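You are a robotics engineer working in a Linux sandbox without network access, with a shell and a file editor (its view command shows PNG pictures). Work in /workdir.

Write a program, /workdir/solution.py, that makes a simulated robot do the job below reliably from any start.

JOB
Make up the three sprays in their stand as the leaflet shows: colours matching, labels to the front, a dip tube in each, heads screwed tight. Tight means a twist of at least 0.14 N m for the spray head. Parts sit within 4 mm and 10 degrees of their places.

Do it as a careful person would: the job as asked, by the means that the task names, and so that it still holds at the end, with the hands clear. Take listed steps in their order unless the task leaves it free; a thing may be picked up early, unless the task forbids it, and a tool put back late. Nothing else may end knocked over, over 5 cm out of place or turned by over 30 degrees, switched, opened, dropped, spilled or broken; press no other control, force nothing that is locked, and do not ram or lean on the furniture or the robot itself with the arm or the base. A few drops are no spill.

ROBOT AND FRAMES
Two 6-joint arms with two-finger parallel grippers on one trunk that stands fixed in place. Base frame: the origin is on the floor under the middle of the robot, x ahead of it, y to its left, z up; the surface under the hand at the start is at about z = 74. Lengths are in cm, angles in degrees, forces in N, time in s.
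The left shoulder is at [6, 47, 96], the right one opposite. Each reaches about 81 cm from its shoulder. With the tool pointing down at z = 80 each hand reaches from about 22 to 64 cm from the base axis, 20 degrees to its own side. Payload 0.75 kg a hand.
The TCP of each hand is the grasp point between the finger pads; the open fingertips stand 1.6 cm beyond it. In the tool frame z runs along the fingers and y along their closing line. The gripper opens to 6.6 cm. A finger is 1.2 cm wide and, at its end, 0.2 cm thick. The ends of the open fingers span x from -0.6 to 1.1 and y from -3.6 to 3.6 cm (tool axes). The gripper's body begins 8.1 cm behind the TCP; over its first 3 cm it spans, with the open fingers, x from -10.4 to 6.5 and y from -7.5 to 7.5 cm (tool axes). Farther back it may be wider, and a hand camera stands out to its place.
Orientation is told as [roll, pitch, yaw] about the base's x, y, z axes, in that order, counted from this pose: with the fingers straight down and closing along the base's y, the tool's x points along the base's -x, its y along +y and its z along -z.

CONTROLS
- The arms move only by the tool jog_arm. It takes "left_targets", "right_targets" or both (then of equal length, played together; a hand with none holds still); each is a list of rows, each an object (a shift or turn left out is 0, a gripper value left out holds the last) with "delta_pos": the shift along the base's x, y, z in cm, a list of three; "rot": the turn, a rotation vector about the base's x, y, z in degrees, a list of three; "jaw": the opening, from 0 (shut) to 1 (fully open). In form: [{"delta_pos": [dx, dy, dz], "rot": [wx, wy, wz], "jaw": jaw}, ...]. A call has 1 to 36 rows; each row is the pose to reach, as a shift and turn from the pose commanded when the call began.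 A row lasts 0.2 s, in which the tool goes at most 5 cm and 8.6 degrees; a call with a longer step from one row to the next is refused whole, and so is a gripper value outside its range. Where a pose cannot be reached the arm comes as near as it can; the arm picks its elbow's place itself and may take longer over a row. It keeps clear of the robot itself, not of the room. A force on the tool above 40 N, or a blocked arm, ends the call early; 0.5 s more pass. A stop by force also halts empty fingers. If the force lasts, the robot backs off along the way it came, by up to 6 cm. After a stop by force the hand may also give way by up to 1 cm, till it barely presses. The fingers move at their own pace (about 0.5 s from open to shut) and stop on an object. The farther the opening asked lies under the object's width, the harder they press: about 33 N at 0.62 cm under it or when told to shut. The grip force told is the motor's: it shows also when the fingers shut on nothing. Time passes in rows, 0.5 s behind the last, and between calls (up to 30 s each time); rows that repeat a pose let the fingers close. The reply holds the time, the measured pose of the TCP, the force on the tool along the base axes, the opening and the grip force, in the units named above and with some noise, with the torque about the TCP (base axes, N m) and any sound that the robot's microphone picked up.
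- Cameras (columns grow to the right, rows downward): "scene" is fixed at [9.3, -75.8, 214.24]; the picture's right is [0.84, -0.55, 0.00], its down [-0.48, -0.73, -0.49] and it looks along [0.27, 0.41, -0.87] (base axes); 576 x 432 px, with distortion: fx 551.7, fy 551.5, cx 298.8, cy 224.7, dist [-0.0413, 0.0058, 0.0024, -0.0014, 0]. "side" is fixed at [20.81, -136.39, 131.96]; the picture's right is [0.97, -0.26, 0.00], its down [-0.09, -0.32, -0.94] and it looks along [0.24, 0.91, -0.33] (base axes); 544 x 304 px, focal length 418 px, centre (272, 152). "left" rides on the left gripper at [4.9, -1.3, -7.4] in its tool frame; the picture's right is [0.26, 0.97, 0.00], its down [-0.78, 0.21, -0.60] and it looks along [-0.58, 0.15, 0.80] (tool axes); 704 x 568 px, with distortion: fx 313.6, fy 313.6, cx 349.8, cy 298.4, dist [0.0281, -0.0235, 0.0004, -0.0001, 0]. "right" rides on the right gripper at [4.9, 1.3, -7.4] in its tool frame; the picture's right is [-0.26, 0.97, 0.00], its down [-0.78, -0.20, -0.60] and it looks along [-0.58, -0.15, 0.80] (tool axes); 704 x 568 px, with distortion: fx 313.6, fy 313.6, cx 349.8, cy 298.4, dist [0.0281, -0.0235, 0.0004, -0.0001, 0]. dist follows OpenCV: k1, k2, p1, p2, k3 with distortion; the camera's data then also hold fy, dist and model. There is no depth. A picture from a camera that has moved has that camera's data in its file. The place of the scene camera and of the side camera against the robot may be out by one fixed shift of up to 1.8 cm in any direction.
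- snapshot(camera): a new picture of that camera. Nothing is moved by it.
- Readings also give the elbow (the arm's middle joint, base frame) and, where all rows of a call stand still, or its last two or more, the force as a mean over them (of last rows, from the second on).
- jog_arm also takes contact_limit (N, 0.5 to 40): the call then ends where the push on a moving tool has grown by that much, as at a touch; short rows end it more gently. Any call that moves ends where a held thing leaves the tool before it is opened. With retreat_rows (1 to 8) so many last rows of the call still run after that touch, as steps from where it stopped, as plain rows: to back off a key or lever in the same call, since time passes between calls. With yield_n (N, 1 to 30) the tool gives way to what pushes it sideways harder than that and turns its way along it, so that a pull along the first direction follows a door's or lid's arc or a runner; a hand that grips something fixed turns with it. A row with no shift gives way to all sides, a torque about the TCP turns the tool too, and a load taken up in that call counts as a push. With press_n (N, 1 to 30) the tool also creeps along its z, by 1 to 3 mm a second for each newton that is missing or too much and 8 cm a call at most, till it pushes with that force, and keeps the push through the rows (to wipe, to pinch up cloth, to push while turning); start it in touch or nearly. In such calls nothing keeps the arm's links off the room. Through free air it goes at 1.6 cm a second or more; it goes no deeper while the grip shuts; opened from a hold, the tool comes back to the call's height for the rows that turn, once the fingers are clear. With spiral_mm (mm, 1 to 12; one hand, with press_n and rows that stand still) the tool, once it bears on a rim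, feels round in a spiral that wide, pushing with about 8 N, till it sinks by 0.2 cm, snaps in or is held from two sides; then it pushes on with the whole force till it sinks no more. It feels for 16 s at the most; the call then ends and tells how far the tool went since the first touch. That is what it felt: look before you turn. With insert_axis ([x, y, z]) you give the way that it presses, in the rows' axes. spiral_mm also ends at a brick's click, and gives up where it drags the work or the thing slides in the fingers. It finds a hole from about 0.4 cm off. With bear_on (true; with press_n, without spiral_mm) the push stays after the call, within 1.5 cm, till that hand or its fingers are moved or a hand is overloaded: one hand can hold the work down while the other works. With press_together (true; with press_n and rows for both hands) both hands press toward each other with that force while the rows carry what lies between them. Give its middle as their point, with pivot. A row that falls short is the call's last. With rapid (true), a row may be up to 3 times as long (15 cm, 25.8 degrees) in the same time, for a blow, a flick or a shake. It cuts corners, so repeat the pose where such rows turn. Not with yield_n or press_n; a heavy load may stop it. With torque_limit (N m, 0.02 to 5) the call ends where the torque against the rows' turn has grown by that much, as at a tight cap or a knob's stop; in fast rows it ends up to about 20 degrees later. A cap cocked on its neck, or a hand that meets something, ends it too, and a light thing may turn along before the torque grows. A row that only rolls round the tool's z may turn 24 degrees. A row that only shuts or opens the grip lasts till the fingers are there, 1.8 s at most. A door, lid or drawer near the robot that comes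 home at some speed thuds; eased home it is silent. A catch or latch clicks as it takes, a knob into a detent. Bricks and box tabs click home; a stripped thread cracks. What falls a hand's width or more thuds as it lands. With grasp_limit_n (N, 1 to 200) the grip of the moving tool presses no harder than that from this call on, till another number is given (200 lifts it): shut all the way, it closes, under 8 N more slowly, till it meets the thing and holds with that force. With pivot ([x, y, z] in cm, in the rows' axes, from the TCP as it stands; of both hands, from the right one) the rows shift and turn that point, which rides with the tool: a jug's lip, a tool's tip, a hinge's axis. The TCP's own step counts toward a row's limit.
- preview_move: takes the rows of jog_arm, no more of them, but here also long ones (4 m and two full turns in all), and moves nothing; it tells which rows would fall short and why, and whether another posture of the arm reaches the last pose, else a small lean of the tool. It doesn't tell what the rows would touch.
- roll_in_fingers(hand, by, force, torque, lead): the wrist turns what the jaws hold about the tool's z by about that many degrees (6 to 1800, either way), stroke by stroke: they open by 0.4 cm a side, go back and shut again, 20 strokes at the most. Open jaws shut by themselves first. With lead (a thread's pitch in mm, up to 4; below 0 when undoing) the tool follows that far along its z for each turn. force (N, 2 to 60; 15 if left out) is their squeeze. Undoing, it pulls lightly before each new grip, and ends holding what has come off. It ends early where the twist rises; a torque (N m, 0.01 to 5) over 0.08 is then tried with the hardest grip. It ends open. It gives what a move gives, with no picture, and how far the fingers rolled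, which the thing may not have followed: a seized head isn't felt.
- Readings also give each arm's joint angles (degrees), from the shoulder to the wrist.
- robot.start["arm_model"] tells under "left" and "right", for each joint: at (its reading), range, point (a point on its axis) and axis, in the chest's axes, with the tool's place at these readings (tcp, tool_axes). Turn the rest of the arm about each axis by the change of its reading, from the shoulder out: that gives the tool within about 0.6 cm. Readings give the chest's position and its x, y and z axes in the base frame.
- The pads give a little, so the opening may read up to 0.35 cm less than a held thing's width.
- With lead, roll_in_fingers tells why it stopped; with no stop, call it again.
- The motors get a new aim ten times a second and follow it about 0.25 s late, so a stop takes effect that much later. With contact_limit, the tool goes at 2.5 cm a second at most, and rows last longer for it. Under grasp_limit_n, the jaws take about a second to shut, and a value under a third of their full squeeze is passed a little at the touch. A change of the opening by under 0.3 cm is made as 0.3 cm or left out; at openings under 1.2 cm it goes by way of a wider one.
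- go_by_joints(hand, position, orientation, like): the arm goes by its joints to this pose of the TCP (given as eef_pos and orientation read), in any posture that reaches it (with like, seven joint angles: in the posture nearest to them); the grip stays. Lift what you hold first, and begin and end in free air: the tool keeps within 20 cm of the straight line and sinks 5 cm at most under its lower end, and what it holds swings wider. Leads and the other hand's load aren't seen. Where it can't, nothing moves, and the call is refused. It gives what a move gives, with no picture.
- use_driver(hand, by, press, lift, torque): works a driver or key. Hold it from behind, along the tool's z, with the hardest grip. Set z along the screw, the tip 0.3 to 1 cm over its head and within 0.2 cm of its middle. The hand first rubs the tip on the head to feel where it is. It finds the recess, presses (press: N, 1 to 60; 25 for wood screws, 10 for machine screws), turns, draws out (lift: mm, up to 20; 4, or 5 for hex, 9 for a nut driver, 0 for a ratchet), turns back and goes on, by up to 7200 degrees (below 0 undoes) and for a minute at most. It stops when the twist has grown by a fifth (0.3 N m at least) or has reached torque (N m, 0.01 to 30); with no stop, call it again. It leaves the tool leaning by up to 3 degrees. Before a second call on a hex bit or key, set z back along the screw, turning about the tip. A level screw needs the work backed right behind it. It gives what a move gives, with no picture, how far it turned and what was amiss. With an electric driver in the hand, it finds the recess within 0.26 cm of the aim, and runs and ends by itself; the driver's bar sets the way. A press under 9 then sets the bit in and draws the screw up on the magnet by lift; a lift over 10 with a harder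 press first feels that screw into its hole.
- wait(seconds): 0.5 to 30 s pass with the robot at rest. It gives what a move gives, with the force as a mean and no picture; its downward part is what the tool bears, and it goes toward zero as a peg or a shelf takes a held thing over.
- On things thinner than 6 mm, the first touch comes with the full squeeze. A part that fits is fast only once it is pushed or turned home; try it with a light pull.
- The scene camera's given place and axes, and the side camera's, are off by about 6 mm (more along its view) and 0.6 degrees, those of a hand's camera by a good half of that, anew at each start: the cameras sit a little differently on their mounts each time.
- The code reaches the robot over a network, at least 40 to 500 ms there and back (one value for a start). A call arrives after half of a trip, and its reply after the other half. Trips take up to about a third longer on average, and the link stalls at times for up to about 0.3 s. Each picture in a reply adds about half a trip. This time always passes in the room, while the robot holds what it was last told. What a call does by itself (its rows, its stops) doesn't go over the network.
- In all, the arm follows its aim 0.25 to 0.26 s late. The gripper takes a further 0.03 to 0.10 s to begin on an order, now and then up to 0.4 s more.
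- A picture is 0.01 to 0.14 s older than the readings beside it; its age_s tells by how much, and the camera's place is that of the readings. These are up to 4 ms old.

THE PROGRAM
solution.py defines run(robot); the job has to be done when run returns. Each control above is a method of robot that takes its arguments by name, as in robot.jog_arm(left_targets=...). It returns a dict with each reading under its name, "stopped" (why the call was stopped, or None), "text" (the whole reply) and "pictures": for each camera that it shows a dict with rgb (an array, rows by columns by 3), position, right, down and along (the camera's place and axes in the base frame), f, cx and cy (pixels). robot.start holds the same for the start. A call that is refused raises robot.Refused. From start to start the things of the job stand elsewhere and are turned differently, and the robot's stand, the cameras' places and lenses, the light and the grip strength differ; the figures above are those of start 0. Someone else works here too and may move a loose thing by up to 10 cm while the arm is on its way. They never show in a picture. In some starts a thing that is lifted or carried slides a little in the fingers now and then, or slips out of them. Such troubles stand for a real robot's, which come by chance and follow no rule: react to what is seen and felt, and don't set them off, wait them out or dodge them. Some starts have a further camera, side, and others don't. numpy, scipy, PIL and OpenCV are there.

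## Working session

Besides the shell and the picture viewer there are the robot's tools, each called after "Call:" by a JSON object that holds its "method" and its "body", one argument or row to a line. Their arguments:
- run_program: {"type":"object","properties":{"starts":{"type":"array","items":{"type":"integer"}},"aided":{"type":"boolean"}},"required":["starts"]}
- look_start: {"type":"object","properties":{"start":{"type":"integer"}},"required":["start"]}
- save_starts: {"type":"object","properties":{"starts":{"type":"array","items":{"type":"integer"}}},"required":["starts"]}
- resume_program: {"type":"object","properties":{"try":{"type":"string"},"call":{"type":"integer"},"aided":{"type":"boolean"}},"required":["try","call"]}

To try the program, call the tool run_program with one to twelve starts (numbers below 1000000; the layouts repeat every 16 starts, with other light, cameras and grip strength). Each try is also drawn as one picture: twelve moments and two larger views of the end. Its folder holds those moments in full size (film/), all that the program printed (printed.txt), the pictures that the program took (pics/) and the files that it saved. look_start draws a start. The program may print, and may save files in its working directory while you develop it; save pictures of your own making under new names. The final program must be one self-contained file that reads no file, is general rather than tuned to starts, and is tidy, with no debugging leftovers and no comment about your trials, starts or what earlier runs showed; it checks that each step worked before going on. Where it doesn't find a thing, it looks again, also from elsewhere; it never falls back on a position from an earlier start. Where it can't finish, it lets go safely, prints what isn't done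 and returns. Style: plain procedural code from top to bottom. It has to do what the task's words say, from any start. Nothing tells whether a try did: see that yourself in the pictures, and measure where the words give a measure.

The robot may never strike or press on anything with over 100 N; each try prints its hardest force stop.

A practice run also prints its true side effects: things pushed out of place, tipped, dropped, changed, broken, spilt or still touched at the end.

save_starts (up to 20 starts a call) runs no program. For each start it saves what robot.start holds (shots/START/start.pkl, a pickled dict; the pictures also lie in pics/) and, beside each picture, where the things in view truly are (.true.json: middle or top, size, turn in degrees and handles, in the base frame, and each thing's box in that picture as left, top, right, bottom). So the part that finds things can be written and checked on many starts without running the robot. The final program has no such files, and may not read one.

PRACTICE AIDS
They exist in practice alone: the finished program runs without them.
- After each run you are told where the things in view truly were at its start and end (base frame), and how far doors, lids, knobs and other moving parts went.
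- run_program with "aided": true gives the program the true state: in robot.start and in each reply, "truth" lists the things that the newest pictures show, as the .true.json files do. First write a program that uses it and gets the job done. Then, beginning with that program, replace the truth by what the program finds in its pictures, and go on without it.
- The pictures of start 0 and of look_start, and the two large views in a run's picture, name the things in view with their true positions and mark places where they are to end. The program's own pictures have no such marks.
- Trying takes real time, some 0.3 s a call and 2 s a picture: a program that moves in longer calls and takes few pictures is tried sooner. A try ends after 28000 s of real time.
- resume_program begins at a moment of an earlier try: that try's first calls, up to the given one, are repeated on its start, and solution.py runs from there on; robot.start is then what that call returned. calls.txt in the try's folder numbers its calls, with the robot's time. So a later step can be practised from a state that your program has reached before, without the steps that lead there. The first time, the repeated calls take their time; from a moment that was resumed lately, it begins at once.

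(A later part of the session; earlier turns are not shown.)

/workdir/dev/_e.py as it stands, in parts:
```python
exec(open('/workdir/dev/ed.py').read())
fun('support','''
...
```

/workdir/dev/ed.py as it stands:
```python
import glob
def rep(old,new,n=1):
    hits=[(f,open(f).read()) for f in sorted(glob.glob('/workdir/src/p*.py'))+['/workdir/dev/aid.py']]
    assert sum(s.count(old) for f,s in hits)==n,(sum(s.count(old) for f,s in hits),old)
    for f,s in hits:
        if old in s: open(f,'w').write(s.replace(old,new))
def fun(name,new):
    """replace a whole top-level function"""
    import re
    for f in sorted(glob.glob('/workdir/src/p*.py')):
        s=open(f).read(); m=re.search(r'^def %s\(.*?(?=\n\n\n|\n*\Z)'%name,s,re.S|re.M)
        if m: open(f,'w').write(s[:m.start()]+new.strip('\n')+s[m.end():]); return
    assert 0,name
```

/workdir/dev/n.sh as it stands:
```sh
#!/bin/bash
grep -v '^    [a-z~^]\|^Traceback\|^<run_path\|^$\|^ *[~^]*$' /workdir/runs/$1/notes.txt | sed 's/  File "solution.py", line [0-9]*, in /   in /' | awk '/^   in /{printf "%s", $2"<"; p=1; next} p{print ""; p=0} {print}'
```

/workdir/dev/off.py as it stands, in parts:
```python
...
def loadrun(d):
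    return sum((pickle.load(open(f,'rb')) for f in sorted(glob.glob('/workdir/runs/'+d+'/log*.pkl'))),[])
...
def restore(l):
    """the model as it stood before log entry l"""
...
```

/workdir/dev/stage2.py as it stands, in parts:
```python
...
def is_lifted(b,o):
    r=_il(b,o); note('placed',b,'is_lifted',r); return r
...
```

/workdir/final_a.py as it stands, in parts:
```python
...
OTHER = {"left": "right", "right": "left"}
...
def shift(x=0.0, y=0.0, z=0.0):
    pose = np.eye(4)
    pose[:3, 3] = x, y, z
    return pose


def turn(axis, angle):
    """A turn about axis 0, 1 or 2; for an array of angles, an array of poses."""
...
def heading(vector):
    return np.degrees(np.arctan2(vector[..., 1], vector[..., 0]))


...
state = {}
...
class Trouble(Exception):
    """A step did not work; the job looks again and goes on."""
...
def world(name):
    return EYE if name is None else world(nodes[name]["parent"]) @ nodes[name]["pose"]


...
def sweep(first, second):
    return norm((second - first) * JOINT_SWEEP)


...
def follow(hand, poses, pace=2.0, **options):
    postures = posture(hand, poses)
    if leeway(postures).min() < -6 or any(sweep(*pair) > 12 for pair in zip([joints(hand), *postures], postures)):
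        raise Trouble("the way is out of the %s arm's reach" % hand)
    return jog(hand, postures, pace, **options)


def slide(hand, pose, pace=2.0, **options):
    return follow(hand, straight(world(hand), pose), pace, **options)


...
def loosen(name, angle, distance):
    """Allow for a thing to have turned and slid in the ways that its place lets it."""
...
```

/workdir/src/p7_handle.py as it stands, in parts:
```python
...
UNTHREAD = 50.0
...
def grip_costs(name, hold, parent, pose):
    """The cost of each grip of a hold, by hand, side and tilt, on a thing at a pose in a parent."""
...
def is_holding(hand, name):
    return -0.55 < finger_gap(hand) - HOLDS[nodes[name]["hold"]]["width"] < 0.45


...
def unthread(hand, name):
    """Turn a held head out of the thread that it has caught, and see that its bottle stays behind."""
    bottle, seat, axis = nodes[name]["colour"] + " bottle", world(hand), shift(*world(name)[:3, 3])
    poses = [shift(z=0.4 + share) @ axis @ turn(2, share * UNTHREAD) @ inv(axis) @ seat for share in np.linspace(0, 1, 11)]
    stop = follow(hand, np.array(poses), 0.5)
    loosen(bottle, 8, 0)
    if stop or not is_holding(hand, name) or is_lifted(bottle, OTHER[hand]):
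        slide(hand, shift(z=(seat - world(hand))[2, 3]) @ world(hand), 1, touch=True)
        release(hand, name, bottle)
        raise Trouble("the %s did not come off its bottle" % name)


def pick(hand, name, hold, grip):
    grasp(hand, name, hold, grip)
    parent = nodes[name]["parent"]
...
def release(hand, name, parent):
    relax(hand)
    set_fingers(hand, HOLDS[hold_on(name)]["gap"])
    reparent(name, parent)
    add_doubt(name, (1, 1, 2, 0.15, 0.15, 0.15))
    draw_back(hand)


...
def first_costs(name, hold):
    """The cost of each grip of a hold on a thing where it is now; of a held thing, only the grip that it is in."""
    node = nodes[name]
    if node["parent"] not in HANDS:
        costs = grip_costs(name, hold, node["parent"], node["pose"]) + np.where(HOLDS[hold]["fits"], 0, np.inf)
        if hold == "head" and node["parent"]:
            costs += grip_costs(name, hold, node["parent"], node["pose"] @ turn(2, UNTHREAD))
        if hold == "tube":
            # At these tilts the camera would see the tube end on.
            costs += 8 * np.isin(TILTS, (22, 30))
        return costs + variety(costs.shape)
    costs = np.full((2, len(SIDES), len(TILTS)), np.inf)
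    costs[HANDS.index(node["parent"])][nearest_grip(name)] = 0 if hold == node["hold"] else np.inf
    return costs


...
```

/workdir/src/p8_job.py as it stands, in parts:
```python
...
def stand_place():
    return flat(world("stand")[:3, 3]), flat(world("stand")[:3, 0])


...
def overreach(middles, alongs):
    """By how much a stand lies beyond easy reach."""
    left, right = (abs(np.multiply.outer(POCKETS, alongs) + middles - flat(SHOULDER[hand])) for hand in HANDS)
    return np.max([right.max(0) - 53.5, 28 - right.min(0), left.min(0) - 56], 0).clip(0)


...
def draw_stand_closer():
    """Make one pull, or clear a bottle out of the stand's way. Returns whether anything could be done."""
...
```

View /workdir/runs/027_start164/film.png

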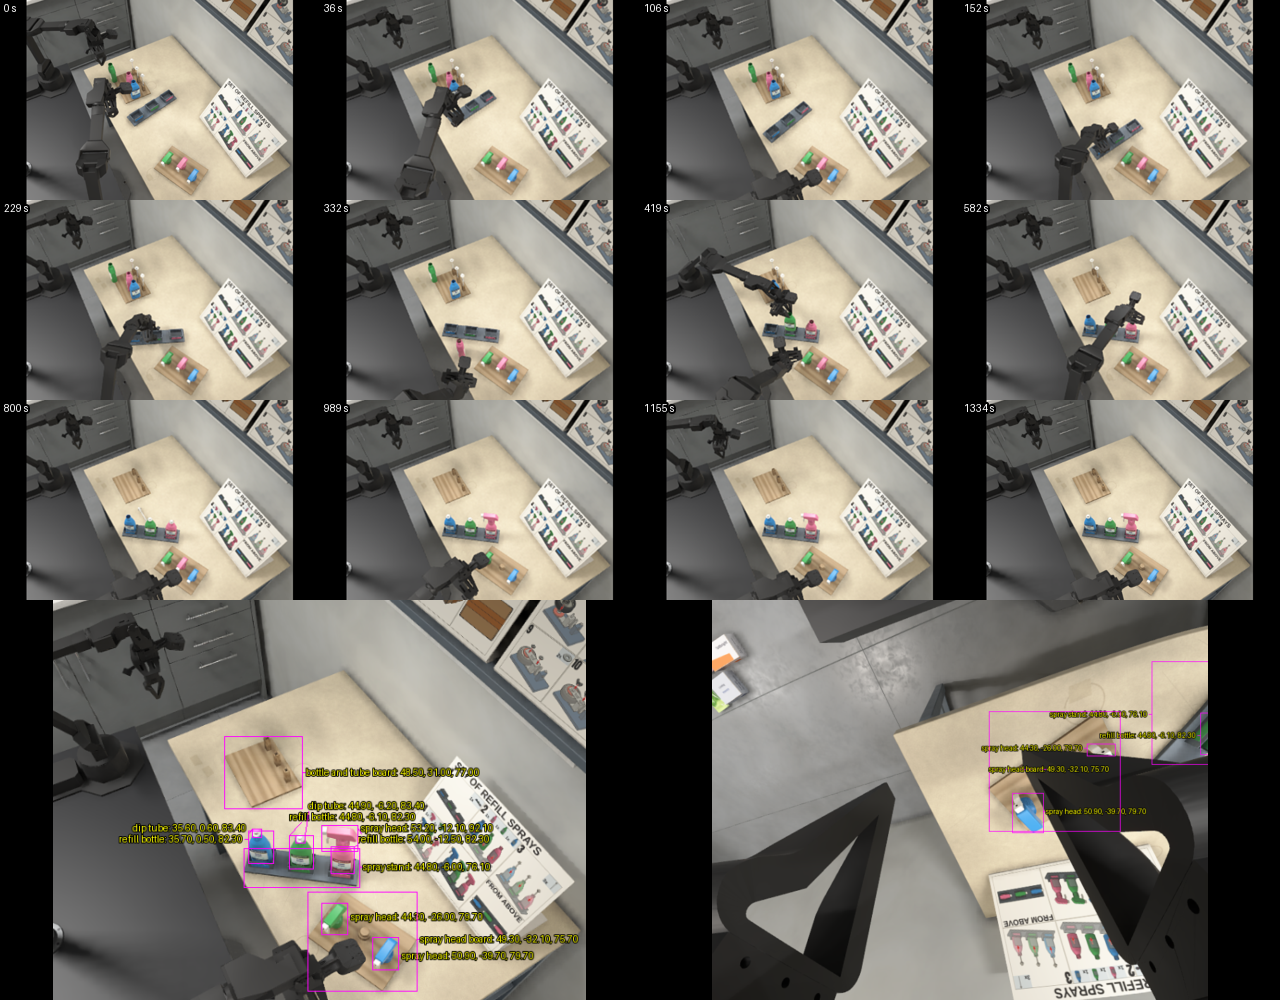

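```bash
cd /workdir && cp -r src src_w13a && cat > /tmp/e.py <<'E'
exec(open('/workdir/dev/ed.py').read())
rep('''    """By how much a stand lies beyond easy reach."""''','''    """By how much a stand lies beyond easy reach; a pocket that neither hand reaches from above counts threefold."""''')
rep('''    return np.max([right.max(0) - 53.5, 28 - right.min(0), left.min(0) - 56], 0).clip(0)
''','''    beyond_both = np.minimum(left, right).max(0) - 54.5
    return np.max([right.max(0) - 53.5, 28 - right.min(0), left.min(0) - 56], 0).clip(0) + 2 * beyond_both.clip(0)
''')
E
python3 /tmp/e.py; (python3 dev/mock.py 0 1 2 3 4 5 6 7 > /tmp/m0.txt 2>&1 & python3 dev/mock.py 8 9 10 11 12 13 14 15 > /tmp/m1.txt 2>&1; wait); cat /tmp/m0.txt /tmp/m1.txt | grep -v carry | cut -c1-170
```

```text
== layout 0 stand [ 45.27 -13.24] -89 over 16.7
  t33 pull right 0 7 [ 45.27 -13.24] to [ 38.95 -11.53] yaw -58 cost 5.3 left 0.0 tilt 22
  done t738 looks 156 cpu 23 over 0.0
== layout 1 stand [51.2  -7.48] -96 over 33.2
  t34 pull right 1 9 [51.2  -7.48] to [35.2  -7.48] yaw -96 cost 13.5 left 0.0 tilt 22
  t56 pull right 1 4 [35.2  -7.48] to [ 30.96 -11.72] yaw -96 cost 4.5 left 0.0 tilt 0
  done t762 looks 157 cpu 21 over 0.0
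== layout 2 stand [ 41.96 -18.3 ] -87 over 8.7
  t35 pull right 0 7 [ 41.96 -18.3 ] to [ 36.25 -19.4 ] yaw -55 cost 10.2 left 0.0 tilt 8
  t53 pull right 1 4 [ 36.25 -19.4 ] to [ 33.25 -14.2 ] yaw -55 cost 4.7 left 0.0 tilt 0
  done t715 looks 151 cpu 27 over 0.0
== layout 3 stand [50.47 -2.94] -87 over 33.2
  t35 pull right 1 11 [50.47 -2.94] to [ 33.15 -12.94] yaw -87 cost 10.3 left 0.0 tilt 30
  done t815 looks 169 cpu 31 over 0.0
== layout 4 stand [54.12  9.29] 11 over 58.6
  t37 pull left 0 4 [54.12  9.29] to [48.21  8.77] yaw 9 cost 66.9 left 10.6 tilt 8
  t59 pull right 0 11 [48.21  8.77] to [43.9  -3.96] yaw 53 cost 49.5 left 6.1 tilt 22
  t92 pull right 2 9 [43.9  -3.96] to [37.6   1.79] yaw 94 cost 44.2 left 6.1 tilt 30
  t112 pull right 1 5 [37.6   1.79] to [35.53 -5.94] yaw 94 cost 30.0 left 6.1 tilt 15
  done t916 looks 179 cpu 62 over 6.1
== layout 5 stand [48.45 -3.87] -82 over 26.4
  t38 pull right 1 9 [48.45 -3.87] to [ 34.59 -11.87] yaw -82 cost 8.6 left 0.0 tilt 30
  done t1006 looks 206 cpu 26 over 0.0
== layout 6 stand [44.28 -7.94] -93 over 18.2
  t38 pull right 1 8 [44.28 -7.94] to [ 54.18 -17.84] yaw -93 cost 20.1 left 0.0 tilt 15
  t56 pull right 2 13 [ 54.18 -17.84] to [ 40.21 -17.55] yaw -152 cost 12.2 left 0.0 tilt 0
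  t79 pull right 2 10 [ 40.21 -17.55] to [36.27 -9.  ] yaw 161 cost 5.2 left 0.0 tilt 8
  done t710 looks 147 cpu 21 over 0.0
== layout 7 stand [ 40.51 -12.54] -89 over 8.8
  t37 pull right 0 8 [ 40.51 -12.54] to [ 33.73 -13.73] yaw -52 cost 4.9 left 0.0 tilt 15
  done t740 looks 156 cpu 23 over 0.0
== layout 8 stand [50.95 -4.75] -83 over 29.7
  t40 pull left 0 9 [50.95 -4.75] to [42.48 -5.21] yaw -42 cost 13.8 left 0.0 tilt 8
  t66 pull right 1 3 [42.48 -5.21] to [40.48 -8.68] yaw -42 cost 4.9 left 0.0 tilt 0
  done t771 looks 159 cpu 20 over 0.0
== layout 9 stand [ 42.94 -25.16] 151 over 16.0
  t32 pull right 2 5 [ 42.94 -25.16] to [ 39.34 -19.56] yaw 137 cost 36.4 left 8.1 tilt 0
  t118 pull right 2 6 [ 39.33 -19.56] to [ 38.67 -12.35] yaw 117 cost 6.4 left 0.6 tilt 0
  done t800 looks 175 cpu 57 over 0.6
== layout 10 stand [50.06 -0.87] -85 over 36.7
  t81 pull left 0 9 [50.06 -0.86] to [41.75 -1.51] yaw -43 cost 14.3 left 0.1 tilt 15
  t107 pull right 1 5 [41.75 -1.51] to [41.75 -9.51] yaw -43 cost 8.0 left 0.1 tilt 8
  done t845 looks 177 cpu 24 over 0.1
== layout 11 stand [46.56 -5.82] 38 over 41.3
  t35 pull right 0 10 [46.56 -5.82] to [ 35.87 -19.68] yaw 50 cost 11.1 left 0.0 tilt 0
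  t57 pull right 2 8 [ 35.87 -19.68] to [ 32.07 -12.3 ] yaw 85 cost 4.8 left 0.0 tilt 8
  done t765 looks 155 cpu 19 over 0.0
== layout 12 stand [47.6 -7. ] -94 over 24.6
  t42 pull right 1 10 [47.6 -7. ] to [29.6 -7. ] yaw -94 cost 12.5 left 0.0 tilt 15
  t64 pull right 2 3 [29.6 -7. ] to [ 28.91 -10.9 ] yaw -96 cost 3.8 left 0.0 tilt 8
  done t782 looks 157 cpu 21 over 0.0
== layout 13 stand [42.34 -6.53] -95 over 14.2
  t35 pull right 1 8 [42.34 -6.53] to [ 28.82 -10.16] yaw -95 cost 6.9 left 0.1 tilt 8
  done t758 looks 154 cpu 21 over 0.1
== layout 14 stand [46.16 -2.01] 14 over 45.1
  t35 pull right 0 7 [46.16 -2.01] to [36.07  0.49] yaw -4 cost 14.7 left 0.0 tilt 8
  t52 pull right 2 8 [36.07  0.49] to [38.49 -7.3 ] yaw -39 cost 7.4 left 0.0 tilt 30
  done t718 looks 149 cpu 18 over 0.0
== layout 15 stand [41.88 -7.75] -97 over 14.8
  t45 pull right 1 8 [41.88 -7.75] to [ 28.36 -11.38] yaw -97 cost 6.6 left 0.0 tilt 8
  done t772 looks 154 cpu 21 over 0.0
```

```bash
cd /workdir && cat > /tmp/r.py <<'E'
import sys
idx=list(map(int,sys.argv[2:])); run_=sys.argv[1]
exec(open('/workdir/dev/mock.py').read())
L=loadrun(run_)
for i in idx:
    restore(L[i]); state['looks']=0; state['setbacks']=0
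    print('==',i,world('stand')[:2,3],'%.0f'%heading(world('stand')[:3,0]),'over %.1f'%overreach(*stand_place()))
    try:
        for k in range(14):
            if not(overreach(*stand_place())>2 and draw_stand_closer()): break
    except Trouble as e: print('TROUBLE',e)
    print('   end',world('stand')[:2,3],'%.0f'%heading(world('stand')[:3,0]),'over %.1f'%overreach(*stand_place()))
E
(python3 /tmp/r.py 027_start164 8 11 14 17 > /tmp/m0.txt 2>&1 & python3 /tmp/r.py 027_start164 20 23 26 29 > /tmp/m1.txt 2>&1; wait); cat /tmp/m0.txt /tmp/m1.txt
```

```text
== 8 [54.13  9.24] 11 over 58.6
  t76 pull left 1 4 [54.13  9.24] to [48.34 10.79] yaw 11 cost 60.6 left 8.4 tilt 30
  t92 pull right 0 13 [48.34 10.79] to [42.92 -5.67] yaw 60 cost 51.5 left 6.2 tilt 22
TROUBLE the way is out of the right arm's reach
   end [48.34 10.79] 11 over 44.3
== 11 [47.79  1.8 ] 17 over 45.9
  t112 pull right 0 8 [47.79  1.8 ] to [47.61 -6.15] yaw 52 cost 79.1 left 13.9 tilt 8
  t132 pull right 2 9 [47.61 -6.15] to [41.3  -0.52] yaw 93 cost 45.1 left 6.0 tilt 30
  t152 pull right 1 5 [41.3  -0.52] to [35.64 -6.18] yaw 93 cost 29.7 left 6.0 tilt 22
   end [35.64 -6.18] 93 over 6.0
== 14 [ 48.94 -12.48] 20 over 37.7
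  t144 pull right 2 8 [ 48.94 -12.48] to [46.36 -5.91] yaw 57 cost 52.9 left 5.7 tilt 30
  t163 pull right 2 8 [46.36 -5.91] to [40.92 -0.7 ] yaw 93 cost 42.0 left 5.7 tilt 30
  t182 pull right 1 5 [40.92 -0.7 ] to [35.26 -6.36] yaw 93 cost 28.5 left 5.7 tilt 22
   end [35.26 -6.36] 93 over 5.7
== 17 [ 47.24 -10.48] 10 over 32.1
  t170 pull right 2 3 [ 47.24 -10.48] to [ 49.08 -12.04] yaw -0 cost 65.3 left 9.5 tilt 30
  t184 pull right 0 5 [ 49.08 -12.04] to [50.35 -8.45] yaw -22 cost 58.0 left 8.5 tilt 8
  t204 pull left 0 7 [50.35 -8.45] to [45.02 -0.36] yaw -43 cost 50.0 left 8.5 tilt 22
  t232 pull left 0 4 [45.02 -0.36] to [43.47  4.27] yaw -54 cost 42.8 left 5.8 tilt 0
  t250 pull left 2 7 [43.47  4.27] to [38.81  0.4 ] yaw -85 cost 43.1 left 7.2 tilt 30
  t267 pull right 2 5 [38.81  0.4 ] to [36.84 -6.55] yaw -96 cost 32.8 left 7.2 tilt 0
   end [36.84 -6.55] -96 over 7.2
== 20 [ 46.61 -12.47] 2 over 26.5
  t192 pull right 0 5 [ 46.61 -12.47] to [48.  -8.9] yaw -20 cost 58.1 left 8.4 tilt 0
  t210 pull left 0 11 [48.  -8.9] to [43.19  5.31] yaw -59 cost 47.7 left 6.3 tilt 15
  t241 pull left 1 3 [43.19  5.31] to [42.15  1.44] yaw -59 cost 41.8 left 5.9 tilt 15
  t257 pull right 2 6 [42.15  1.44] to [39.48 -4.14] yaw -83 cost 35.1 left 5.9 tilt 8
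  t284 pull right 1 3 [39.48 -4.14] to [36.02 -6.14] yaw -83 cost 27.6 left 5.9 tilt 8
   end [36.02 -6.14] -83 over 5.9
== 23 [47.71 -5.95] -25 over 27.7
  t218 pull left 0 6 [47.71 -5.95] to [45.27  0.61] yaw -46 cost 42.6 left 5.6 tilt 15
  t244 pull left 0 3 [45.27  0.62] to [43.54  3.87] yaw -51 cost 44.6 left 6.3 tilt 0
  t259 pull left 2 8 [43.54  3.87] to [38.04 -0.64] yaw -88 cost 42.1 left 6.2 tilt 30
  t277 pull right 1 4 [38.04 -0.64] to [35.04 -5.84] yaw -88 cost 29.4 left 6.2 tilt 15
   end [35.04 -5.84] -88 over 6.2
== 26 [46.95 -9.38] -23 over 20.7
  t253 pull left 0 4 [46.95 -9.38] to [48.3  -6.89] yaw -39 cost 52.2 left 7.4 tilt 22
  t269 pull left 0 7 [48.3  -6.89] to [43.09  2.73] yaw -54 cost 43.3 left 5.7 tilt 15
  t290 pull right 2 7 [43.09  2.73] to [38.45 -1.19] yaw -86 cost 40.8 left 5.7 tilt 15
TROUBLE the way is out of the right arm's reach
   end [43.09  2.73] -54 over 23.0
== 29 [45.83 -5.89] -35 over 17.4
  t281 pull left 0 7 [45.83 -5.89] to [42.77  3.18] yaw -57 cost 44.0 left 5.9 tilt 8
  t301 pull right 2 8 [42.77  3.18] to [38.88 -4.93] yaw -90 cost 39.2 left 6.2 tilt 15
TROUBLE the way is out of the right arm's reach
   end [42.77  3.18] -57 over 22.8
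```

```bash
cd /workdir && sed -i 's/except Trouble as e: print(.TROUBLE.,e)/except Trouble as e: print("TROUBLE",e,traceback.format_exc(limit=-3)); f=e.__traceback__; exec("while f.tb_next: f=f.tb_next"); v=f.tb_frame.f_locals; print(np.round(v["postures"]),joints(v["hand"]),[round(sweep(*p),1) for p in zip(v["postures"],v["postures"][1:])])/' /tmp/r.py && (python3 /tmp/r.py 027_start164 8 > /tmp/m0.txt 2>&1 & python3 /tmp/r.py 027_start164 29 > /tmp/m1.txt 2>&1; wait); cat /tmp/m0.txt /tmp/m1.txt; cat src/p1_geom.py
```

```text
== 8 [54.13  9.24] 11 over 58.6
  t76 pull left 1 4 [54.13  9.24] to [48.34 10.79] yaw 11 cost 60.6 left 8.4 tilt 30
  t92 pull right 0 13 [48.34 10.79] to [42.92 -5.67] yaw 60 cost 51.5 left 6.2 tilt 22
TROUBLE the way is out of the right arm's reach Traceback (most recent call last):
  File "/workdir/src/p8_job.py", line 152, in draw_stand_closer
    pull(plan["hand"], plan["grip"], plan["pocket"], plan["path"])
    ~~~~^^^^^^^^^^^^^^^^^^^^^^^^^^^^^^^^^^^^^^^^^^^^^^^^^^^^^^^^^^
  File "/workdir/src/p8_job.py", line 111, in pull
    stop = follow(hand, shift(*lead) @ poses, 0.7, touch=True)
  File "/workdir/src/p5_motion.py", line 176, in follow
    raise Trouble("the way is out of the %s arm's reach" % hand)
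Trouble: the way is out of the right arm's reach

[[ 64.  58.  52. -17.  60.  51.]
 [ 63.  53.  63. -17.  53.  47.]
 [ 61.  49.  72. -16.  47.  41.]
 [ 59.  45.  79. -15.  41.  35.]
 [ 58.  42.  85. -13.  37.  28.]
 [ 56.  39.  91. -10.  33.  20.]
 [ 54.  36.  96.  -6.  29.  12.]
 [ 51.  34. 101.  -2.  27.   2.]
 [ 49.  32. 105.   4.  24.  -8.]
 [ 47.  30. 109.  10.  23. -20.]
 [ 44.  29. 112.  17.  22. -32.]
 [ 41.  27. 115.  24.  21. -44.]] [ 65.27  66.38  35.65 -17.08  69.65  54.94] [np.float64(9.6), np.float64(7.8), np.float64(6.7), np.float64(5.9), np.float64(5.4), np.float64(5.0), np.float64(4.8), np.float64(4.7), np.float64(4.7), np.float64(4.6), np.float64(4.5)]
   end [48.34 10.79] 11 over 44.3
== 29 [45.83 -5.89] -35 over 17.4
  t281 pull left 0 7 [45.83 -5.89] to [42.77  3.18] yaw -57 cost 44.0 left 5.9 tilt 8
  t301 pull right 2 8 [42.77  3.18] to [38.88 -4.93] yaw -90 cost 39.2 left 6.2 tilt 15
TROUBLE the way is out of the right arm's reach Traceback (most recent call last):
  File "/workdir/src/p8_job.py", line 152, in draw_stand_closer
    pull(plan["hand"], plan["grip"], plan["pocket"], plan["path"])
    ~~~~^^^^^^^^^^^^^^^^^^^^^^^^^^^^^^^^^^^^^^^^^^^^^^^^^^^^^^^^^^
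  File "/workdir/src/p8_job.py", line 111, in pull
    stop = follow(hand, shift(*lead) @ poses, 0.7, touch=True)
  File "/workdir/src/p5_motion.py", line 176, in follow
    raise Trouble("the way is out of the %s arm's reach" % hand)
Trouble: the way is out of the right arm's reach

[[ 37.  55.  57.  19.  69. -92.]
 [ 37.  50.  67.  19.  63. -88.]
 [ 37.  45.  76.  20.  57. -85.]
 [ 37.  41.  84.  21.  52. -82.]
 [ 37.  38.  92.  21.  48. -79.]
 [ 37.  34.  98.  22.  44. -76.]
 [ 37.  31. 104.  23.  40. -74.]] [ 37.53  62.13  42.49  18.13  77.61 -94.47] [np.float64(9.2), np.float64(7.8), np.float64(6.8), np.float64(6.2), np.float64(5.7), np.float64(5.3)]
   end [42.77  3.18] -57 over 22.8
"""Make up three sprays in their stand: bottles first, then dip tubes, then spray heads.

Lengths are in cm and angles in degrees. A pose is a 4 x 4 matrix.
"""
import heapq
import itertools
import math

import cv2
import numpy as np
from numpy.linalg import inv, norm
from scipy import ndimage
from scipy.linalg import block_diag, eigvalsh
from scipy.spatial import ConvexHull
from scipy.spatial.distance import cdist

# ---------------------------------------------------------------- geometry

TABLE, TABLE_MIDDLE = 74.0, (41.0, -10.0)
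HANDS = ("left", "right")
OTHER = {"left": "right", "right": "left"}
SHOULDER = {"left": np.array([6.0, 47.0, 96.0]), "right": np.array([6.0, -47.0, 96.0])}
MIRROR = {"left": np.array([-1.0, 1, 1, -1, 1, -1]), "right": np.ones(6)}
UPPER_ARM, FOREARM, WRIST = math.hypot(30, 6), 30.0, 20.0
CRANK = math.degrees(math.atan2(6, 30))
JOINT_LOW = np.array([-150.0, -70, CRANK + 18, -165, 18, -170])
JOINT_HIGH = np.array([150.0, 68, 160, 165, 123, 170])
DOWN = np.diag([-1.0, 1, -1, 1])
FLANGE = np.array([[0.0, 0, 1, WRIST], [0, 1, 0, 0], [-1, 0, 0, 0], [0, 0, 0, 1]])
EYE = np.eye(4)


def shift(x=0.0, y=0.0, z=0.0):
    pose = np.eye(4)
    pose[:3, 3] = x, y, z
    return pose


def turn(axis, angle):
    """A turn about axis 0, 1 or 2; for an array of angles, an array of poses."""
    angle = np.radians(angle)
    pose = np.zeros(np.shape(angle) + (4, 4))
    i, j = (axis + 1) % 3, (axis + 2) % 3
    pose[..., axis, axis] = pose[..., 3, 3] = 1
    pose[..., i, i] = pose[..., j, j] = np.cos(angle)
    pose[..., j, i] = np.sin(angle)
    pose[..., i, j] = -pose[..., j, i]
    return pose


def nudge(step):
    """The pose for a rotation vector followed by a shift (six numbers)."""
    pose = shift(*step[3:])
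    pose[:3, :3] = cv2.Rodrigues(np.radians(np.asarray(step[:3], float)))[0]
    return pose


def rotation_vector(rotation):
    sines = np.array([rotation[2, 1] - rotation[1, 2], rotation[0, 2] - rotation[2, 0], rotation[1, 0] - rotation[0, 1]])
    if np.trace(rotation) > 2.99:
        return np.degrees(sines / 2)
    return np.degrees(cv2.Rodrigues(np.ascontiguousarray(rotation))[0][:, 0])


def difference(first, second):
    """The nudge that takes the first pose to the second, in the first one's axes."""
    pose = inv(first) @ second
    return np.r_[rotation_vector(pose[:3, :3]), pose[:3, 3]]


def adjoint(pose):
    """Takes a small nudge in the axes of pose to the axes that pose is given in."""
    rotation, out = pose[:3, :3], np.zeros((6, 6))
    out[:3, :3] = out[3:, 3:] = rotation
    out[3:, :3] = np.cross(pose[:3, 3], rotation.T).T * np.pi / 180
    return out


def apply(pose, points):
    return np.asarray(points, float) @ pose[:3, :3].T + pose[:3, 3]


def flat(points):
    """Places on the table as complex numbers."""
    return points[..., 0] + 1j * points[..., 1]


def heading(vector):
    return np.degrees(np.arctan2(vector[..., 1], vector[..., 0]))


def lean(vector):
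    """The angle between a unit vector and straight up."""
    return np.degrees(np.arccos(np.clip(vector[..., 2], -1, 1)))


def ramp(x, zero, one):
    return np.clip((x - zero) / (one - zero), 0, 1)


def arm_frames(hand, joints):
    """The frames of the six joints and of the tool, for one posture or an array of them."""
    q = np.moveaxis(np.asarray(joints) * MIRROR[hand], -1, 0)
    frames = [shift(*SHOULDER[hand]) @ turn(2, q[0])]
    for step in (turn(1, q[1]), shift(6, 0, 30) @ turn(1, q[2] - 90), shift(20) @ turn(0, q[3]),
                 shift(10) @ turn(1, q[4]), turn(0, q[5]), FLANGE):
        frames.append(frames[-1] @ step)
    return frames


def forward(hand, joints):
    return arm_frames(hand, joints)[-1]


def inverse(hand, pose):
    """The joint angles that put the tool at a pose or an array of poses; NaN where it is too far."""
    wrist = pose[..., :3, 3] - WRIST * pose[..., :3, 2] - SHOULDER[hand]
    span = norm(wrist, axis=-1)
    span = np.where((span > 10) & (span < UPPER_ARM + FOREARM), span, np.nan)
    inner = np.arccos((UPPER_ARM ** 2 + span ** 2 - FOREARM ** 2) / (2 * UPPER_ARM * span))
    q1 = heading(wrist)
    q2 = np.degrees(np.arccos(wrist[..., 2] / span) - inner) - CRANK
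    q3 = np.degrees(np.arccos((span ** 2 - UPPER_ARM ** 2 - FOREARM ** 2) / (2 * UPPER_ARM * FOREARM))) + CRANK
    rest = turn(1, 90 - q2 - q3) @ turn(2, -q1) @ pose @ inv(FLANGE)
    bends = (np.arctan2(rest[..., 1, 0], -rest[..., 2, 0]), np.arccos(np.clip(rest[..., 0, 0], -1, 1)),
             np.arctan2(rest[..., 0, 1], rest[..., 0, 2]))
    return np.stack([q1, q2, q3, *np.degrees(bends)], -1) * MIRROR[hand]
```

```bash
cd /workdir && dev/n.sh 027_start174 | cut -c1-200 | grep -n -B22 -A30 'c655' | head -90; echo; dev/n.sh 027_start167 | cut -c1-200 | grep -B12 -A6 'c339' | head -40
```

```text
185-NoneType: None
186-c607 t849 carry pink head right head to pink bottle [0. 0.] cost 2.4 tilt 0
187-   #167 c610 r aim<grasp<pick<pick: s(34 0.41 0.0) bh(188 0.92 0.8) gh(127 0.97 0.7) ph(160 0.98 0.4)
188-   #168 c613 r aim<grasp<pick<pick: bh(100 0.84 0.5) gh(82 0.85 1.1) ph(226 0.92 0.6)
189-   #169 c617 r pick<pick: s(48 0.35 0.4) bh(200 0.90 0.7) gh(137 0.98 0.3) ph(206 0.87 0.7)
190-c617 t861 STAGED wrong yaw 40
191-   #170 c620 r lower<place: s(57 0.98 0.1) pb(13 1.00 0.1) bh(27 0.96 0.2) gh(23 1.00 0.4) ph(185 0.88 0.5)
192-   #171 c623 l aim<lower<place: s(92 0.76 0.6) gb(28 0.41 0.1) pb(55 0.98 0.3) bh(49 0.99 1.2) ph(121 0.88 0.6) dt1(17 0.87 0.4) dt2(31 0.89 0.3)
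193-   #172 c625 r aim<lower<place: s(56 1.00 0.1) pb(13 1.00 0.0) bh(27 0.96 0.2) gh(24 1.00 0.2) ph(175 0.94 0.5)
194-   #173 c629 l aim<lower<place: s(92 0.83 0.3) gb(26 0.39 0.1) pb(52 0.98 0.1) bh(49 0.99 0.4) ph(119 0.90 0.3) dt1(15 0.80 0.1) dt2(31 0.89 0.1)
195-   #174 c631 r aim<lower<place: s(56 1.00 0.5) bh(13 1.00 0.2) gh(21 1.00 0.1) ph(184 0.93 0.5)
196-   #175 c635 l is_in_line<lower<place: s(91 0.82 0.2) gb(26 0.39 0.1) pb(43 0.98 1.0) bh(47 0.99 0.4) ph(106 0.89 0.6) dt2(31 0.89 0.2)
197-   #176 c637 r is_in_line<lower<place: s(58 1.00 0.1) gh(24 0.99 0.2) ph(182 0.93 1.1)
198-c637 t886 lowered pink head [ 0.36 -0.25 -0.15 -0.04  0.07  0.03] True
199-        true [45.3, -14.1, 92.1] y11.0 t0 z[88.6, 95.6] | est-true [0.38 0.46 0.04] y-0.3 t0.4
200-   #177 c642 r place: s(61 1.00 0.4) bh(42 0.94 0.4) gh(29 1.00 0.4) ph(140 0.97 1.0)
201-c642 t892 placed pink head
202-        true [45.3, -14.1, 92.1] y11.0 t0 z[88.6, 95.6] | est-true [0.36 0.41 0.06] y0.1 t0.3
203-c642 t892 carry pink head right head to pink bottle [0. 0.] cost 1.3 tilt 0
204-   #178 c646 r aim<grasp<pick<pick: s(104 0.97 0.4) bb(18 1.00 0.1) gb(26 0.96 0.3) bh(40 1.00 1.0) gh(47 0.94 0.3) ph(118 0.99 0.6) dt2(24 0.98 0.2)
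205-   #179 c649 r aim<grasp<pick<pick: s(103 0.97 0.5) bb(18 1.00 0.1) gb(25 0.94 0.2) bh(30 0.99 0.2) gh(42 0.95 0.1) ph(130 0.99 0.6) dt2(26 0.98 0.1)
206-   #180 c654 r aim<grasp<pick<pick: s(89 0.96 0.5) bb(20 1.00 0.1) gb(19 0.97 0.2) bh(18 0.94 0.1) gh(48 0.96 0.2) ph(174 0.97 0.8) dt2(25 0.96 0.2)
207:c655 t912 TROUBLE the way is out of the right arm's reach
208-next_step<carry<pick<
209-    _pick(hand,name,hold,grip)
210-pick<unthread<follow<
211-   #181 c658 r get_clear: s(93 0.99 1.0) bh(27 0.98 0.3) ph(152 0.93 0.8)
212-   #187 c675 l check_hold: s(79 0.96 0.3) bb(27 1.00 0.3) gb(19 1.00 0.3) pb(39 0.76 0.1) bh(19 0.88 0.5) gh(48 0.95 0.3) ph(74 0.96 0.5)
213-c675 t935 carry pink head right head to pink bottle [0. 0.] cost 0.0 tilt 0
214-   #188 c679 r lower<place<place: s(85 0.98 0.6) bb(29 0.99 0.3) gh(106 0.96 0.6) ph(161 0.95 1.1)
215-   #189 c682 l aim<lower<place<place: s(80 0.93 0.1) bb(32 1.00 0.3) gb(19 1.00 0.2) pb(49 0.22 0.3) bh(28 0.88 0.3) gh(51 0.94 0.4) ph(88 0.94 0.4) dt1(13 0.00 0.0)
216-   #190 c684 r aim<lower<place<place: s(83 1.00 0.5) bb(28 1.00 0.3) gh(105 0.96 0.7) ph(149 0.94 0.8)
217-c684 t950 TROUBLE the pink bottle is not where it was
218-next_step<carry<place<place<lower<aim<
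219-   #191 c687 r get_clear: s(84 0.99 0.2) bb(27 1.00 0.1) gh(105 0.96 0.4) ph(150 0.95 0.7)
220-   #197 c704 l check_hold: s(136 0.97 0.6) bb(21 0.57 0.1) gb(45 0.98 0.3) pb(43 0.19 0.4) gh(50 0.96 0.5) ph(73 0.97 0.4) dt2(20 1.00 0.2)
221-c704 t978 carry pink head right head to pink bottle [0. 0.] cost 0.0 tilt 0
222-   #198 c708 r lower<place<place: s(82 1.00 0.9) bb(25 1.00 0.5) gh(109 0.96 0.4) ph(149 0.95 0.7)
223-   #199 c711 l aim<lower<place<place: s(59 0.90 0.9) bb(53 1.00 0.8) gb(87 1.00 0.3) pb(71 0.37 1.1) bh(9 0.35 0.1) gh(64 0.97 0.1) ph(80 0.90 0.3) dt1(17 0.00 0.0) dt2(19 1.00 0.4)
224-   #200 c713 r aim<lower<place<place: s(84 0.96 0.8) bb(26 1.00 0.2) gh(108 0.97 0.3) ph(151 0.96 0.9)
225-c713 t993 TROUBLE the pink bottle is not where it was
226-next_step<carry<place<place<lower<aim<
227-   #201 c716 r get_clear: s(84 0.98 0.5) bb(24 1.00 0.1) gh(108 0.98 0.2) ph(150 0.95 0.6)
228-   #207 c733 l check_hold: s(34 0.88 0.6) bb(14 1.00 0.6) gb(58 0.97 0.4) pb(60 0.35 1.3) bh(23 0.95 0.3) gh(64 0.95 0.3) ph(80 0.87 0.5) dt1(15 0.00 0.0) dt2(30 0.93 0.2)
229-c733 t1021 carry pink head right head to pink bottle [0. 0.] cost 0.0 tilt 0
230-   #208 c737 r lower<place<place: s(84 1.00 0.1) bb(27 1.00 0.4) gh(109 0.95 0.3) ph(151 0.96 1.0)
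231-   #209 c740 l aim<lower<place<place: s(122 0.52 0.5) gb(39 1.00 0.4) pb(69 0.38 1.0) bh(14 0.08 0.1) gh(59 0.95 0.3) ph(75 0.90 0.1) dt1(15 0.00 0.0)
232-   #210 c742 r aim<lower<place<place: s(88 0.97 1.1) bb(27 0.96 0.5) gh(109 0.96 0.8) ph(151 0.96 0.5)
233-c742 t1036 TROUBLE the pink bottle is not where it was
234-next_step<carry<place<place<lower<aim<
235-   #211 c745 r get_clear: s(88 0.97 0.7) bb(26 0.96 0.4) gh(110 0.97 0.5) ph(152 0.96 0.6)
236-c776 t1085 TROUBLE the pink head is not to be seen
237-work<next_step<

c295 t464 STAGED grip 0
   #82 c299 l aim<grasp<pick<pick: s(76 0.99 0.5) bb(52 0.77 0.1) gb(60 0.84 0.3) pb(29 0.98 0.3) gh(21 0.99 0.1) dt1(27 1.00 0.5) dt2(54 0.93 0.3)
   #83 c304 l aim<grasp<pick<pick: s(81 1.00 0.3) bb(60 0.78 0.2) gb(56 0.79 0.2) pb(17 1.00 0.1) gh(15 1.00 0.1) dt1(28 1.00 0.3) dt2(73 0.94 0.5)
   #84 c310 l pick<pick: s(27 0.78 0.2) gb(27 0.70 0.1) pb(25 1.00 0.6) bh(13 0.76 0.3) dt1(24 1.00 0.4) dt2(104 0.77 0.7)
c310 t486 TROUBLE STAGED pause
work<next_step<carry<place<
   #85 c313 l get_clear: s(27 0.78 0.1) gb(27 0.70 0.1) pb(26 1.00 0.3) bh(13 0.76 0.1) dt1(24 1.00 0.1) dt2(104 0.78 0.2)
   #91 c330 r check_hold: s(70 0.97 0.4) bb(37 0.89 0.3) gb(26 0.87 0.3) dt1(19 1.00 0.2) dt2(42 0.92 0.5)
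c330 t514 carry dip tube 2 left tube to blue bottle [0. 0.] cost 16.7 tilt 0
c331 t519 slant 6
   #92 c334 l lower<place<place: s(122 0.98 0.6) bb(33 1.00 0.5) dt2(102 0.96 0.8)
   #93 c337 r aim<lower<place<place: s(188 0.97 0.7) bb(43 0.92 0.6) gb(60 0.97 0.6) pb(14 0.98 0.2) dt1(48 1.00 0.5) dt2(136 0.96 0.4)
   #94 c339 l aim<lower<place<place: s(122 0.98 0.7) bb(31 1.00 0.4) dt2(103 0.95 0.9)
c339 t532 slant 9
c339 t532 TROUBLE the way is out of the left arm's reach
place<lower<aim<settle<slide<follow<
   #95 c342 l get_clear: s(122 0.98 0.4) bb(32 1.00 0.3) dt2(103 0.94 0.3)
   #100 c356 r check_hold: s(92 0.99 0.4) bb(33 0.93 0.4) gb(40 0.92 0.2) dt1(25 0.98 0.2) dt2(82 0.93 0.6)
c356 t561 carry dip tube 2 left tube to blue bottle [0. 0.] cost 15.8 tilt 0
c357 t569 slant 6
   #101 c360 l lower<place<place: s(97 1.00 0.4) bb(29 1.00 0.1) gb(22 1.00 0.1) dt2(102 0.99 0.8)
```

```bash
cd /workdir && cat > /tmp/e.py <<'E'
exec(open('/workdir/dev/ed.py').read())
rep('any(sweep(*pair) > 12 for','any(sweep(*pair) > 22 for')
rep('''            costs += grip_costs(name, hold, node["parent"], node["pose"] @ turn(2, UNTHREAD))
''','''            costs += np.max([grip_costs(name, hold, node["parent"], node["pose"] @ turn(2, UNTHREAD * k / 3)) for k in (1, 2, 3)], 0)
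''')
rep('''    stop = follow(hand, np.array(poses), 0.5)
    loosen(bottle, 8, 0)
    if stop or not is_holding(hand, name) or is_lifted(bottle, OTHER[hand]):
        slide(hand, shift(z=(seat - world(hand))[2, 3]) @ world(hand), 1, touch=True)
        release(hand, name, bottle)
        raise Trouble("the %s did not come off its bottle" % name)
''','''    try:
        stop = follow(hand, np.array(poses), 0.5)
        loosen(bottle, 8, 0)
        if stop or not is_holding(hand, name) or is_lifted(bottle, OTHER[hand]):
            raise Trouble("the %s did not come off its bottle" % name)
    except Trouble:
        slide(hand, shift(z=(seat - world(hand))[2, 3]) @ world(hand), 1, touch=True)
        release(hand, name, bottle)
        raise
''')
E
python3 /tmp/e.py; dev/n.sh 027_start165 | cut -c1-200 | grep -A75 'STAGED dip tube' | head -100
```

```text
c502 t702 TROUBLE STAGED dip tube 3 at [46.35  7.63]
work<next_step<carry<place<stage<
c528 t735 placed dip tube 3 surveyed [47.47  9.15 75.12] lean 85
        true [45.8, 5.3, 74.8] y-31.0 t86 z[72.7, 76.8] | est-true [-0.42  0.08 -0.1 ] y-177.5 t84.9
c528 t735 carry dip tube 3 left tube to blue bottle [0. 0.] cost 19.9 tilt 45
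   #147 c532 l aim<grasp<pick<pick: s(63 0.52 0.6) gb(60 0.79 1.3) pb(44 0.95 0.4) dt3(85 0.80 0.6)
c534 t749 STOP stopped in row 2 (left hand): the force on the tool passed its limit at 40 N (the readings are from after the stop); the commanded pose is now the mea
c534 t750 TROUBLE the left hand met something
next_step<carry<pick<
    _pick(hand,name,hold,grip)
pick<grasp<settle<
c562 t784 placed dip tube 3 surveyed [47.52  9.12 75.05] lean 85
        true [45.8, 5.3, 74.8] y-31.0 t86 z[72.7, 76.8] | est-true [-0.39  0.05 -0.13] y-177.7 t85.4
c562 t784 carry dip tube 3 left tube to blue bottle [0. 0.] cost 20.0 tilt -45
   #156 c566 l aim<grasp<pick<pick: s(42 0.48 0.9) dt3(133 0.91 1.1)
c569 t795 STOP stopped in row 2 (left hand): the force on the tool passed its limit at 47 N (the readings are from after the stop); the commanded pose is now the mea
c569 t796 TROUBLE the left hand met something
next_step<carry<pick<
    _pick(hand,name,hold,grip)
pick<grasp<settle<
c597 t833 placed dip tube 3 surveyed [47.5   9.14 75.05] lean 85
        true [45.8, 5.3, 74.8] y-31.0 t86 z[72.7, 76.8] | est-true [-0.42  0.07 -0.13] y-177.9 t85.5
c597 t833 carry dip tube 3 left tube to blue bottle [0. 0.] cost 20.3 tilt 45
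   #165 c601 l aim<grasp<pick<pick: s(42 0.21 0.2) gb(61 0.75 0.8) pb(25 1.00 0.2) dt3(85 0.05 0.2)
c601 t843 TROUBLE the dip tube 3 is not where it was
next_step<carry<pick<
    _pick(hand,name,hold,grip)
pick<grasp<aim<
c629 t879 placed dip tube 3 surveyed [47.53  9.16 75.04] lean 85
        true [45.8, 5.3, 74.8] y-31.0 t86 z[72.7, 76.8] | est-true [-0.38  0.09 -0.13] y-177.7 t85.5
c629 t879 carry dip tube 3 left tube to blue bottle [0. 0.] cost 21.5 tilt 45
   #174 c633 l aim<grasp<pick<pick: s(65 0.48 0.7) gb(60 0.80 1.5) pb(41 0.95 0.4) dt3(85 0.82 0.4)
c635 t891 STOP stopped in row 2 (left hand): the force on the tool passed its limit at 40 N (the readings are from after the stop); the commanded pose is now the mea
c635 t892 TROUBLE the left hand met something
next_step<carry<pick<
    _pick(hand,name,hold,grip)
pick<grasp<settle<
c663 t928 placed dip tube 3 surveyed [47.5   9.11 75.04] lean 85
        true [45.8, 5.3, 74.8] y-31.0 t86 z[72.7, 76.8] | est-true [-0.41  0.04 -0.13] y-177.8 t85.5
c663 t928 carry dip tube 3 left tube to blue bottle [0. 0.] cost 20.3 tilt 45
   #183 c667 l aim<grasp<pick<pick: s(65 0.52 0.5) gb(60 0.80 1.2) pb(40 0.97 0.4) dt3(85 0.83 0.3)
c669 t940 STOP stopped in row 2 (left hand): the force on the tool passed its limit at 45 N (the readings are from after the stop); the commanded pose is now the mea
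c669 t941 TROUBLE the left hand met something
next_step<carry<pick<
    _pick(hand,name,hold,grip)
pick<grasp<settle<
c672 t944 TROUBLE GIVEN UP dip tube 3
NoneType: None
c697 t978 carry pink head right head to pink bottle [0. 0.] cost 2.3 tilt 0
   #192 c700 r aim<grasp<pick<pick: bh(181 0.98 1.0) gh(133 1.00 0.4) ph(133 0.99 0.7)
   #193 c703 r aim<grasp<pick<pick: bh(128 0.91 0.2) gh(85 0.92 1.0) ph(181 0.89 0.6)
   #194 c707 r pick<pick: bh(185 0.98 0.7) gh(132 0.99 0.4) ph(157 0.93 0.4)
c707 t990 STAGED wrong yaw 40
   #195 c710 r lower<place: s(67 0.99 0.6) bh(54 0.97 0.6) gh(30 0.95 0.3) ph(138 0.91 0.3)
   #196 c713 l aim<lower<place: s(38 0.82 0.6) gb(77 0.83 0.8) pb(36 1.00 0.1) bh(24 0.96 0.8) gh(56 0.95 0.3) ph(76 0.89 0.2) dt1(33 0.98 0.8) dt2(10 0.67 0.1)
   #197 c715 r aim<lower<place: s(67 0.97 0.2) bh(54 0.98 0.1) gh(30 0.95 0.1) ph(137 0.92 0.1)
   #198 c720 l aim<lower<place: s(37 0.86 0.2) gb(78 0.83 0.2) pb(36 0.98 0.1) bh(23 1.00 0.4) gh(56 0.94 0.2) ph(74 0.91 0.5) dt1(33 0.98 0.4)
   #199 c722 r aim<lower<place: s(65 0.97 0.5) bh(49 0.96 0.5) gh(30 0.91 0.5) ph(135 0.92 0.1)
   #200 c726 l is_in_line<lower<place: s(37 0.89 0.3) gb(78 0.84 0.1) pb(27 1.00 0.6) bh(21 1.00 0.2) gh(56 0.96 0.2) ph(71 0.90 0.1) dt1(33 1.00 0.2)
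   #201 c728 r is_in_line<lower<place: s(67 0.99 0.4) bh(50 0.95 0.6) gh(36 0.94 0.2) ph(134 0.91 0.3)
c728 t1015 lowered pink head [ 0.26 -0.28  0.04  0.09  0.05  0.14] True
        true [44.4, -18.5, 92.1] y-13.0 t0 z[88.6, 95.7] | est-true [-0.24 -0.1  -0.  ] y0.8 t0.5
   #202 c733 r place: s(61 0.98 0.2) bh(39 0.96 0.1) gh(50 0.98 0.2) ph(115 0.97 0.9)
c733 t1021 placed pink head
        true [44.3, -18.5, 92.1] y-13.0 t0 z[88.6, 95.6] | est-true [-0.21 -0.16 -0.01] y0.6 t0.8
c733 t1021 carry pink head right head to pink bottle [0. 0.] cost 1.9 tilt 0
   #203 c737 r aim<grasp<pick<pick: s(63 0.95 0.6) bh(39 0.97 0.1) gh(50 0.98 0.3) ph(116 0.98 0.6)
   #204 c740 r aim<grasp<pick<pick: s(67 0.96 0.4) pb(11 1.00 0.2) bh(42 0.97 0.9) gh(44 0.94 0.6) ph(160 0.97 1.4)
   #205 c745 l is_lifted<is_lifted<unthread<pick<pick: s(75 0.96 0.5) bb(32 1.00 1.0) gb(64 0.97 1.2) pb(58 0.80 0.3) bh(47 0.92 1.5) gh(68 0.96 0.1) ph(89 0.89 0.9) dt1(34 1.00 0.4)
c745 t1039 placed pink bottle is_lifted False
        true [45.2, -18.6, 82.3] y-52.0 t0 z[75.2, 89.4] | est-true [-0.41 -0.14 -0.14] y-4.3 t0.6
   #206 c748 r pick<pick: s(201 0.96 1.3) gb(45 0.97 0.3) pb(13 1.00 0.1) gh(82 0.94 0.2) ph(154 0.94 2.3) dt1(47 0.99 0.6)
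   #207 c752 r lower<place<place: s(72 0.96 0.6) ph(152 0.95 0.5)
   #208 c755 l aim<lower<place<place: s(37 0.84 0.6) gb(76 0.83 0.7) pb(36 0.98 0.3) bh(23 0.96 0.6) gh(55 0.96 0.3) ph(62 0.86 0.5) dt1(33 0.98 0.3) dt2(12 0.67 0.3)
   #209 c757 r aim<lower<place<place: s(72 0.96 0.2) ph(150 0.95 0.7)
   #210 c761 l aim<lower<place<place: s(39 0.85 0.6) gb(78 0.84 0.8) pb(50 0.98 0.5) bh(22 0.87 0.3) gh(57 0.93 0.9) ph(56 0.84 0.3) dt1(33 0.98 0.7)
```

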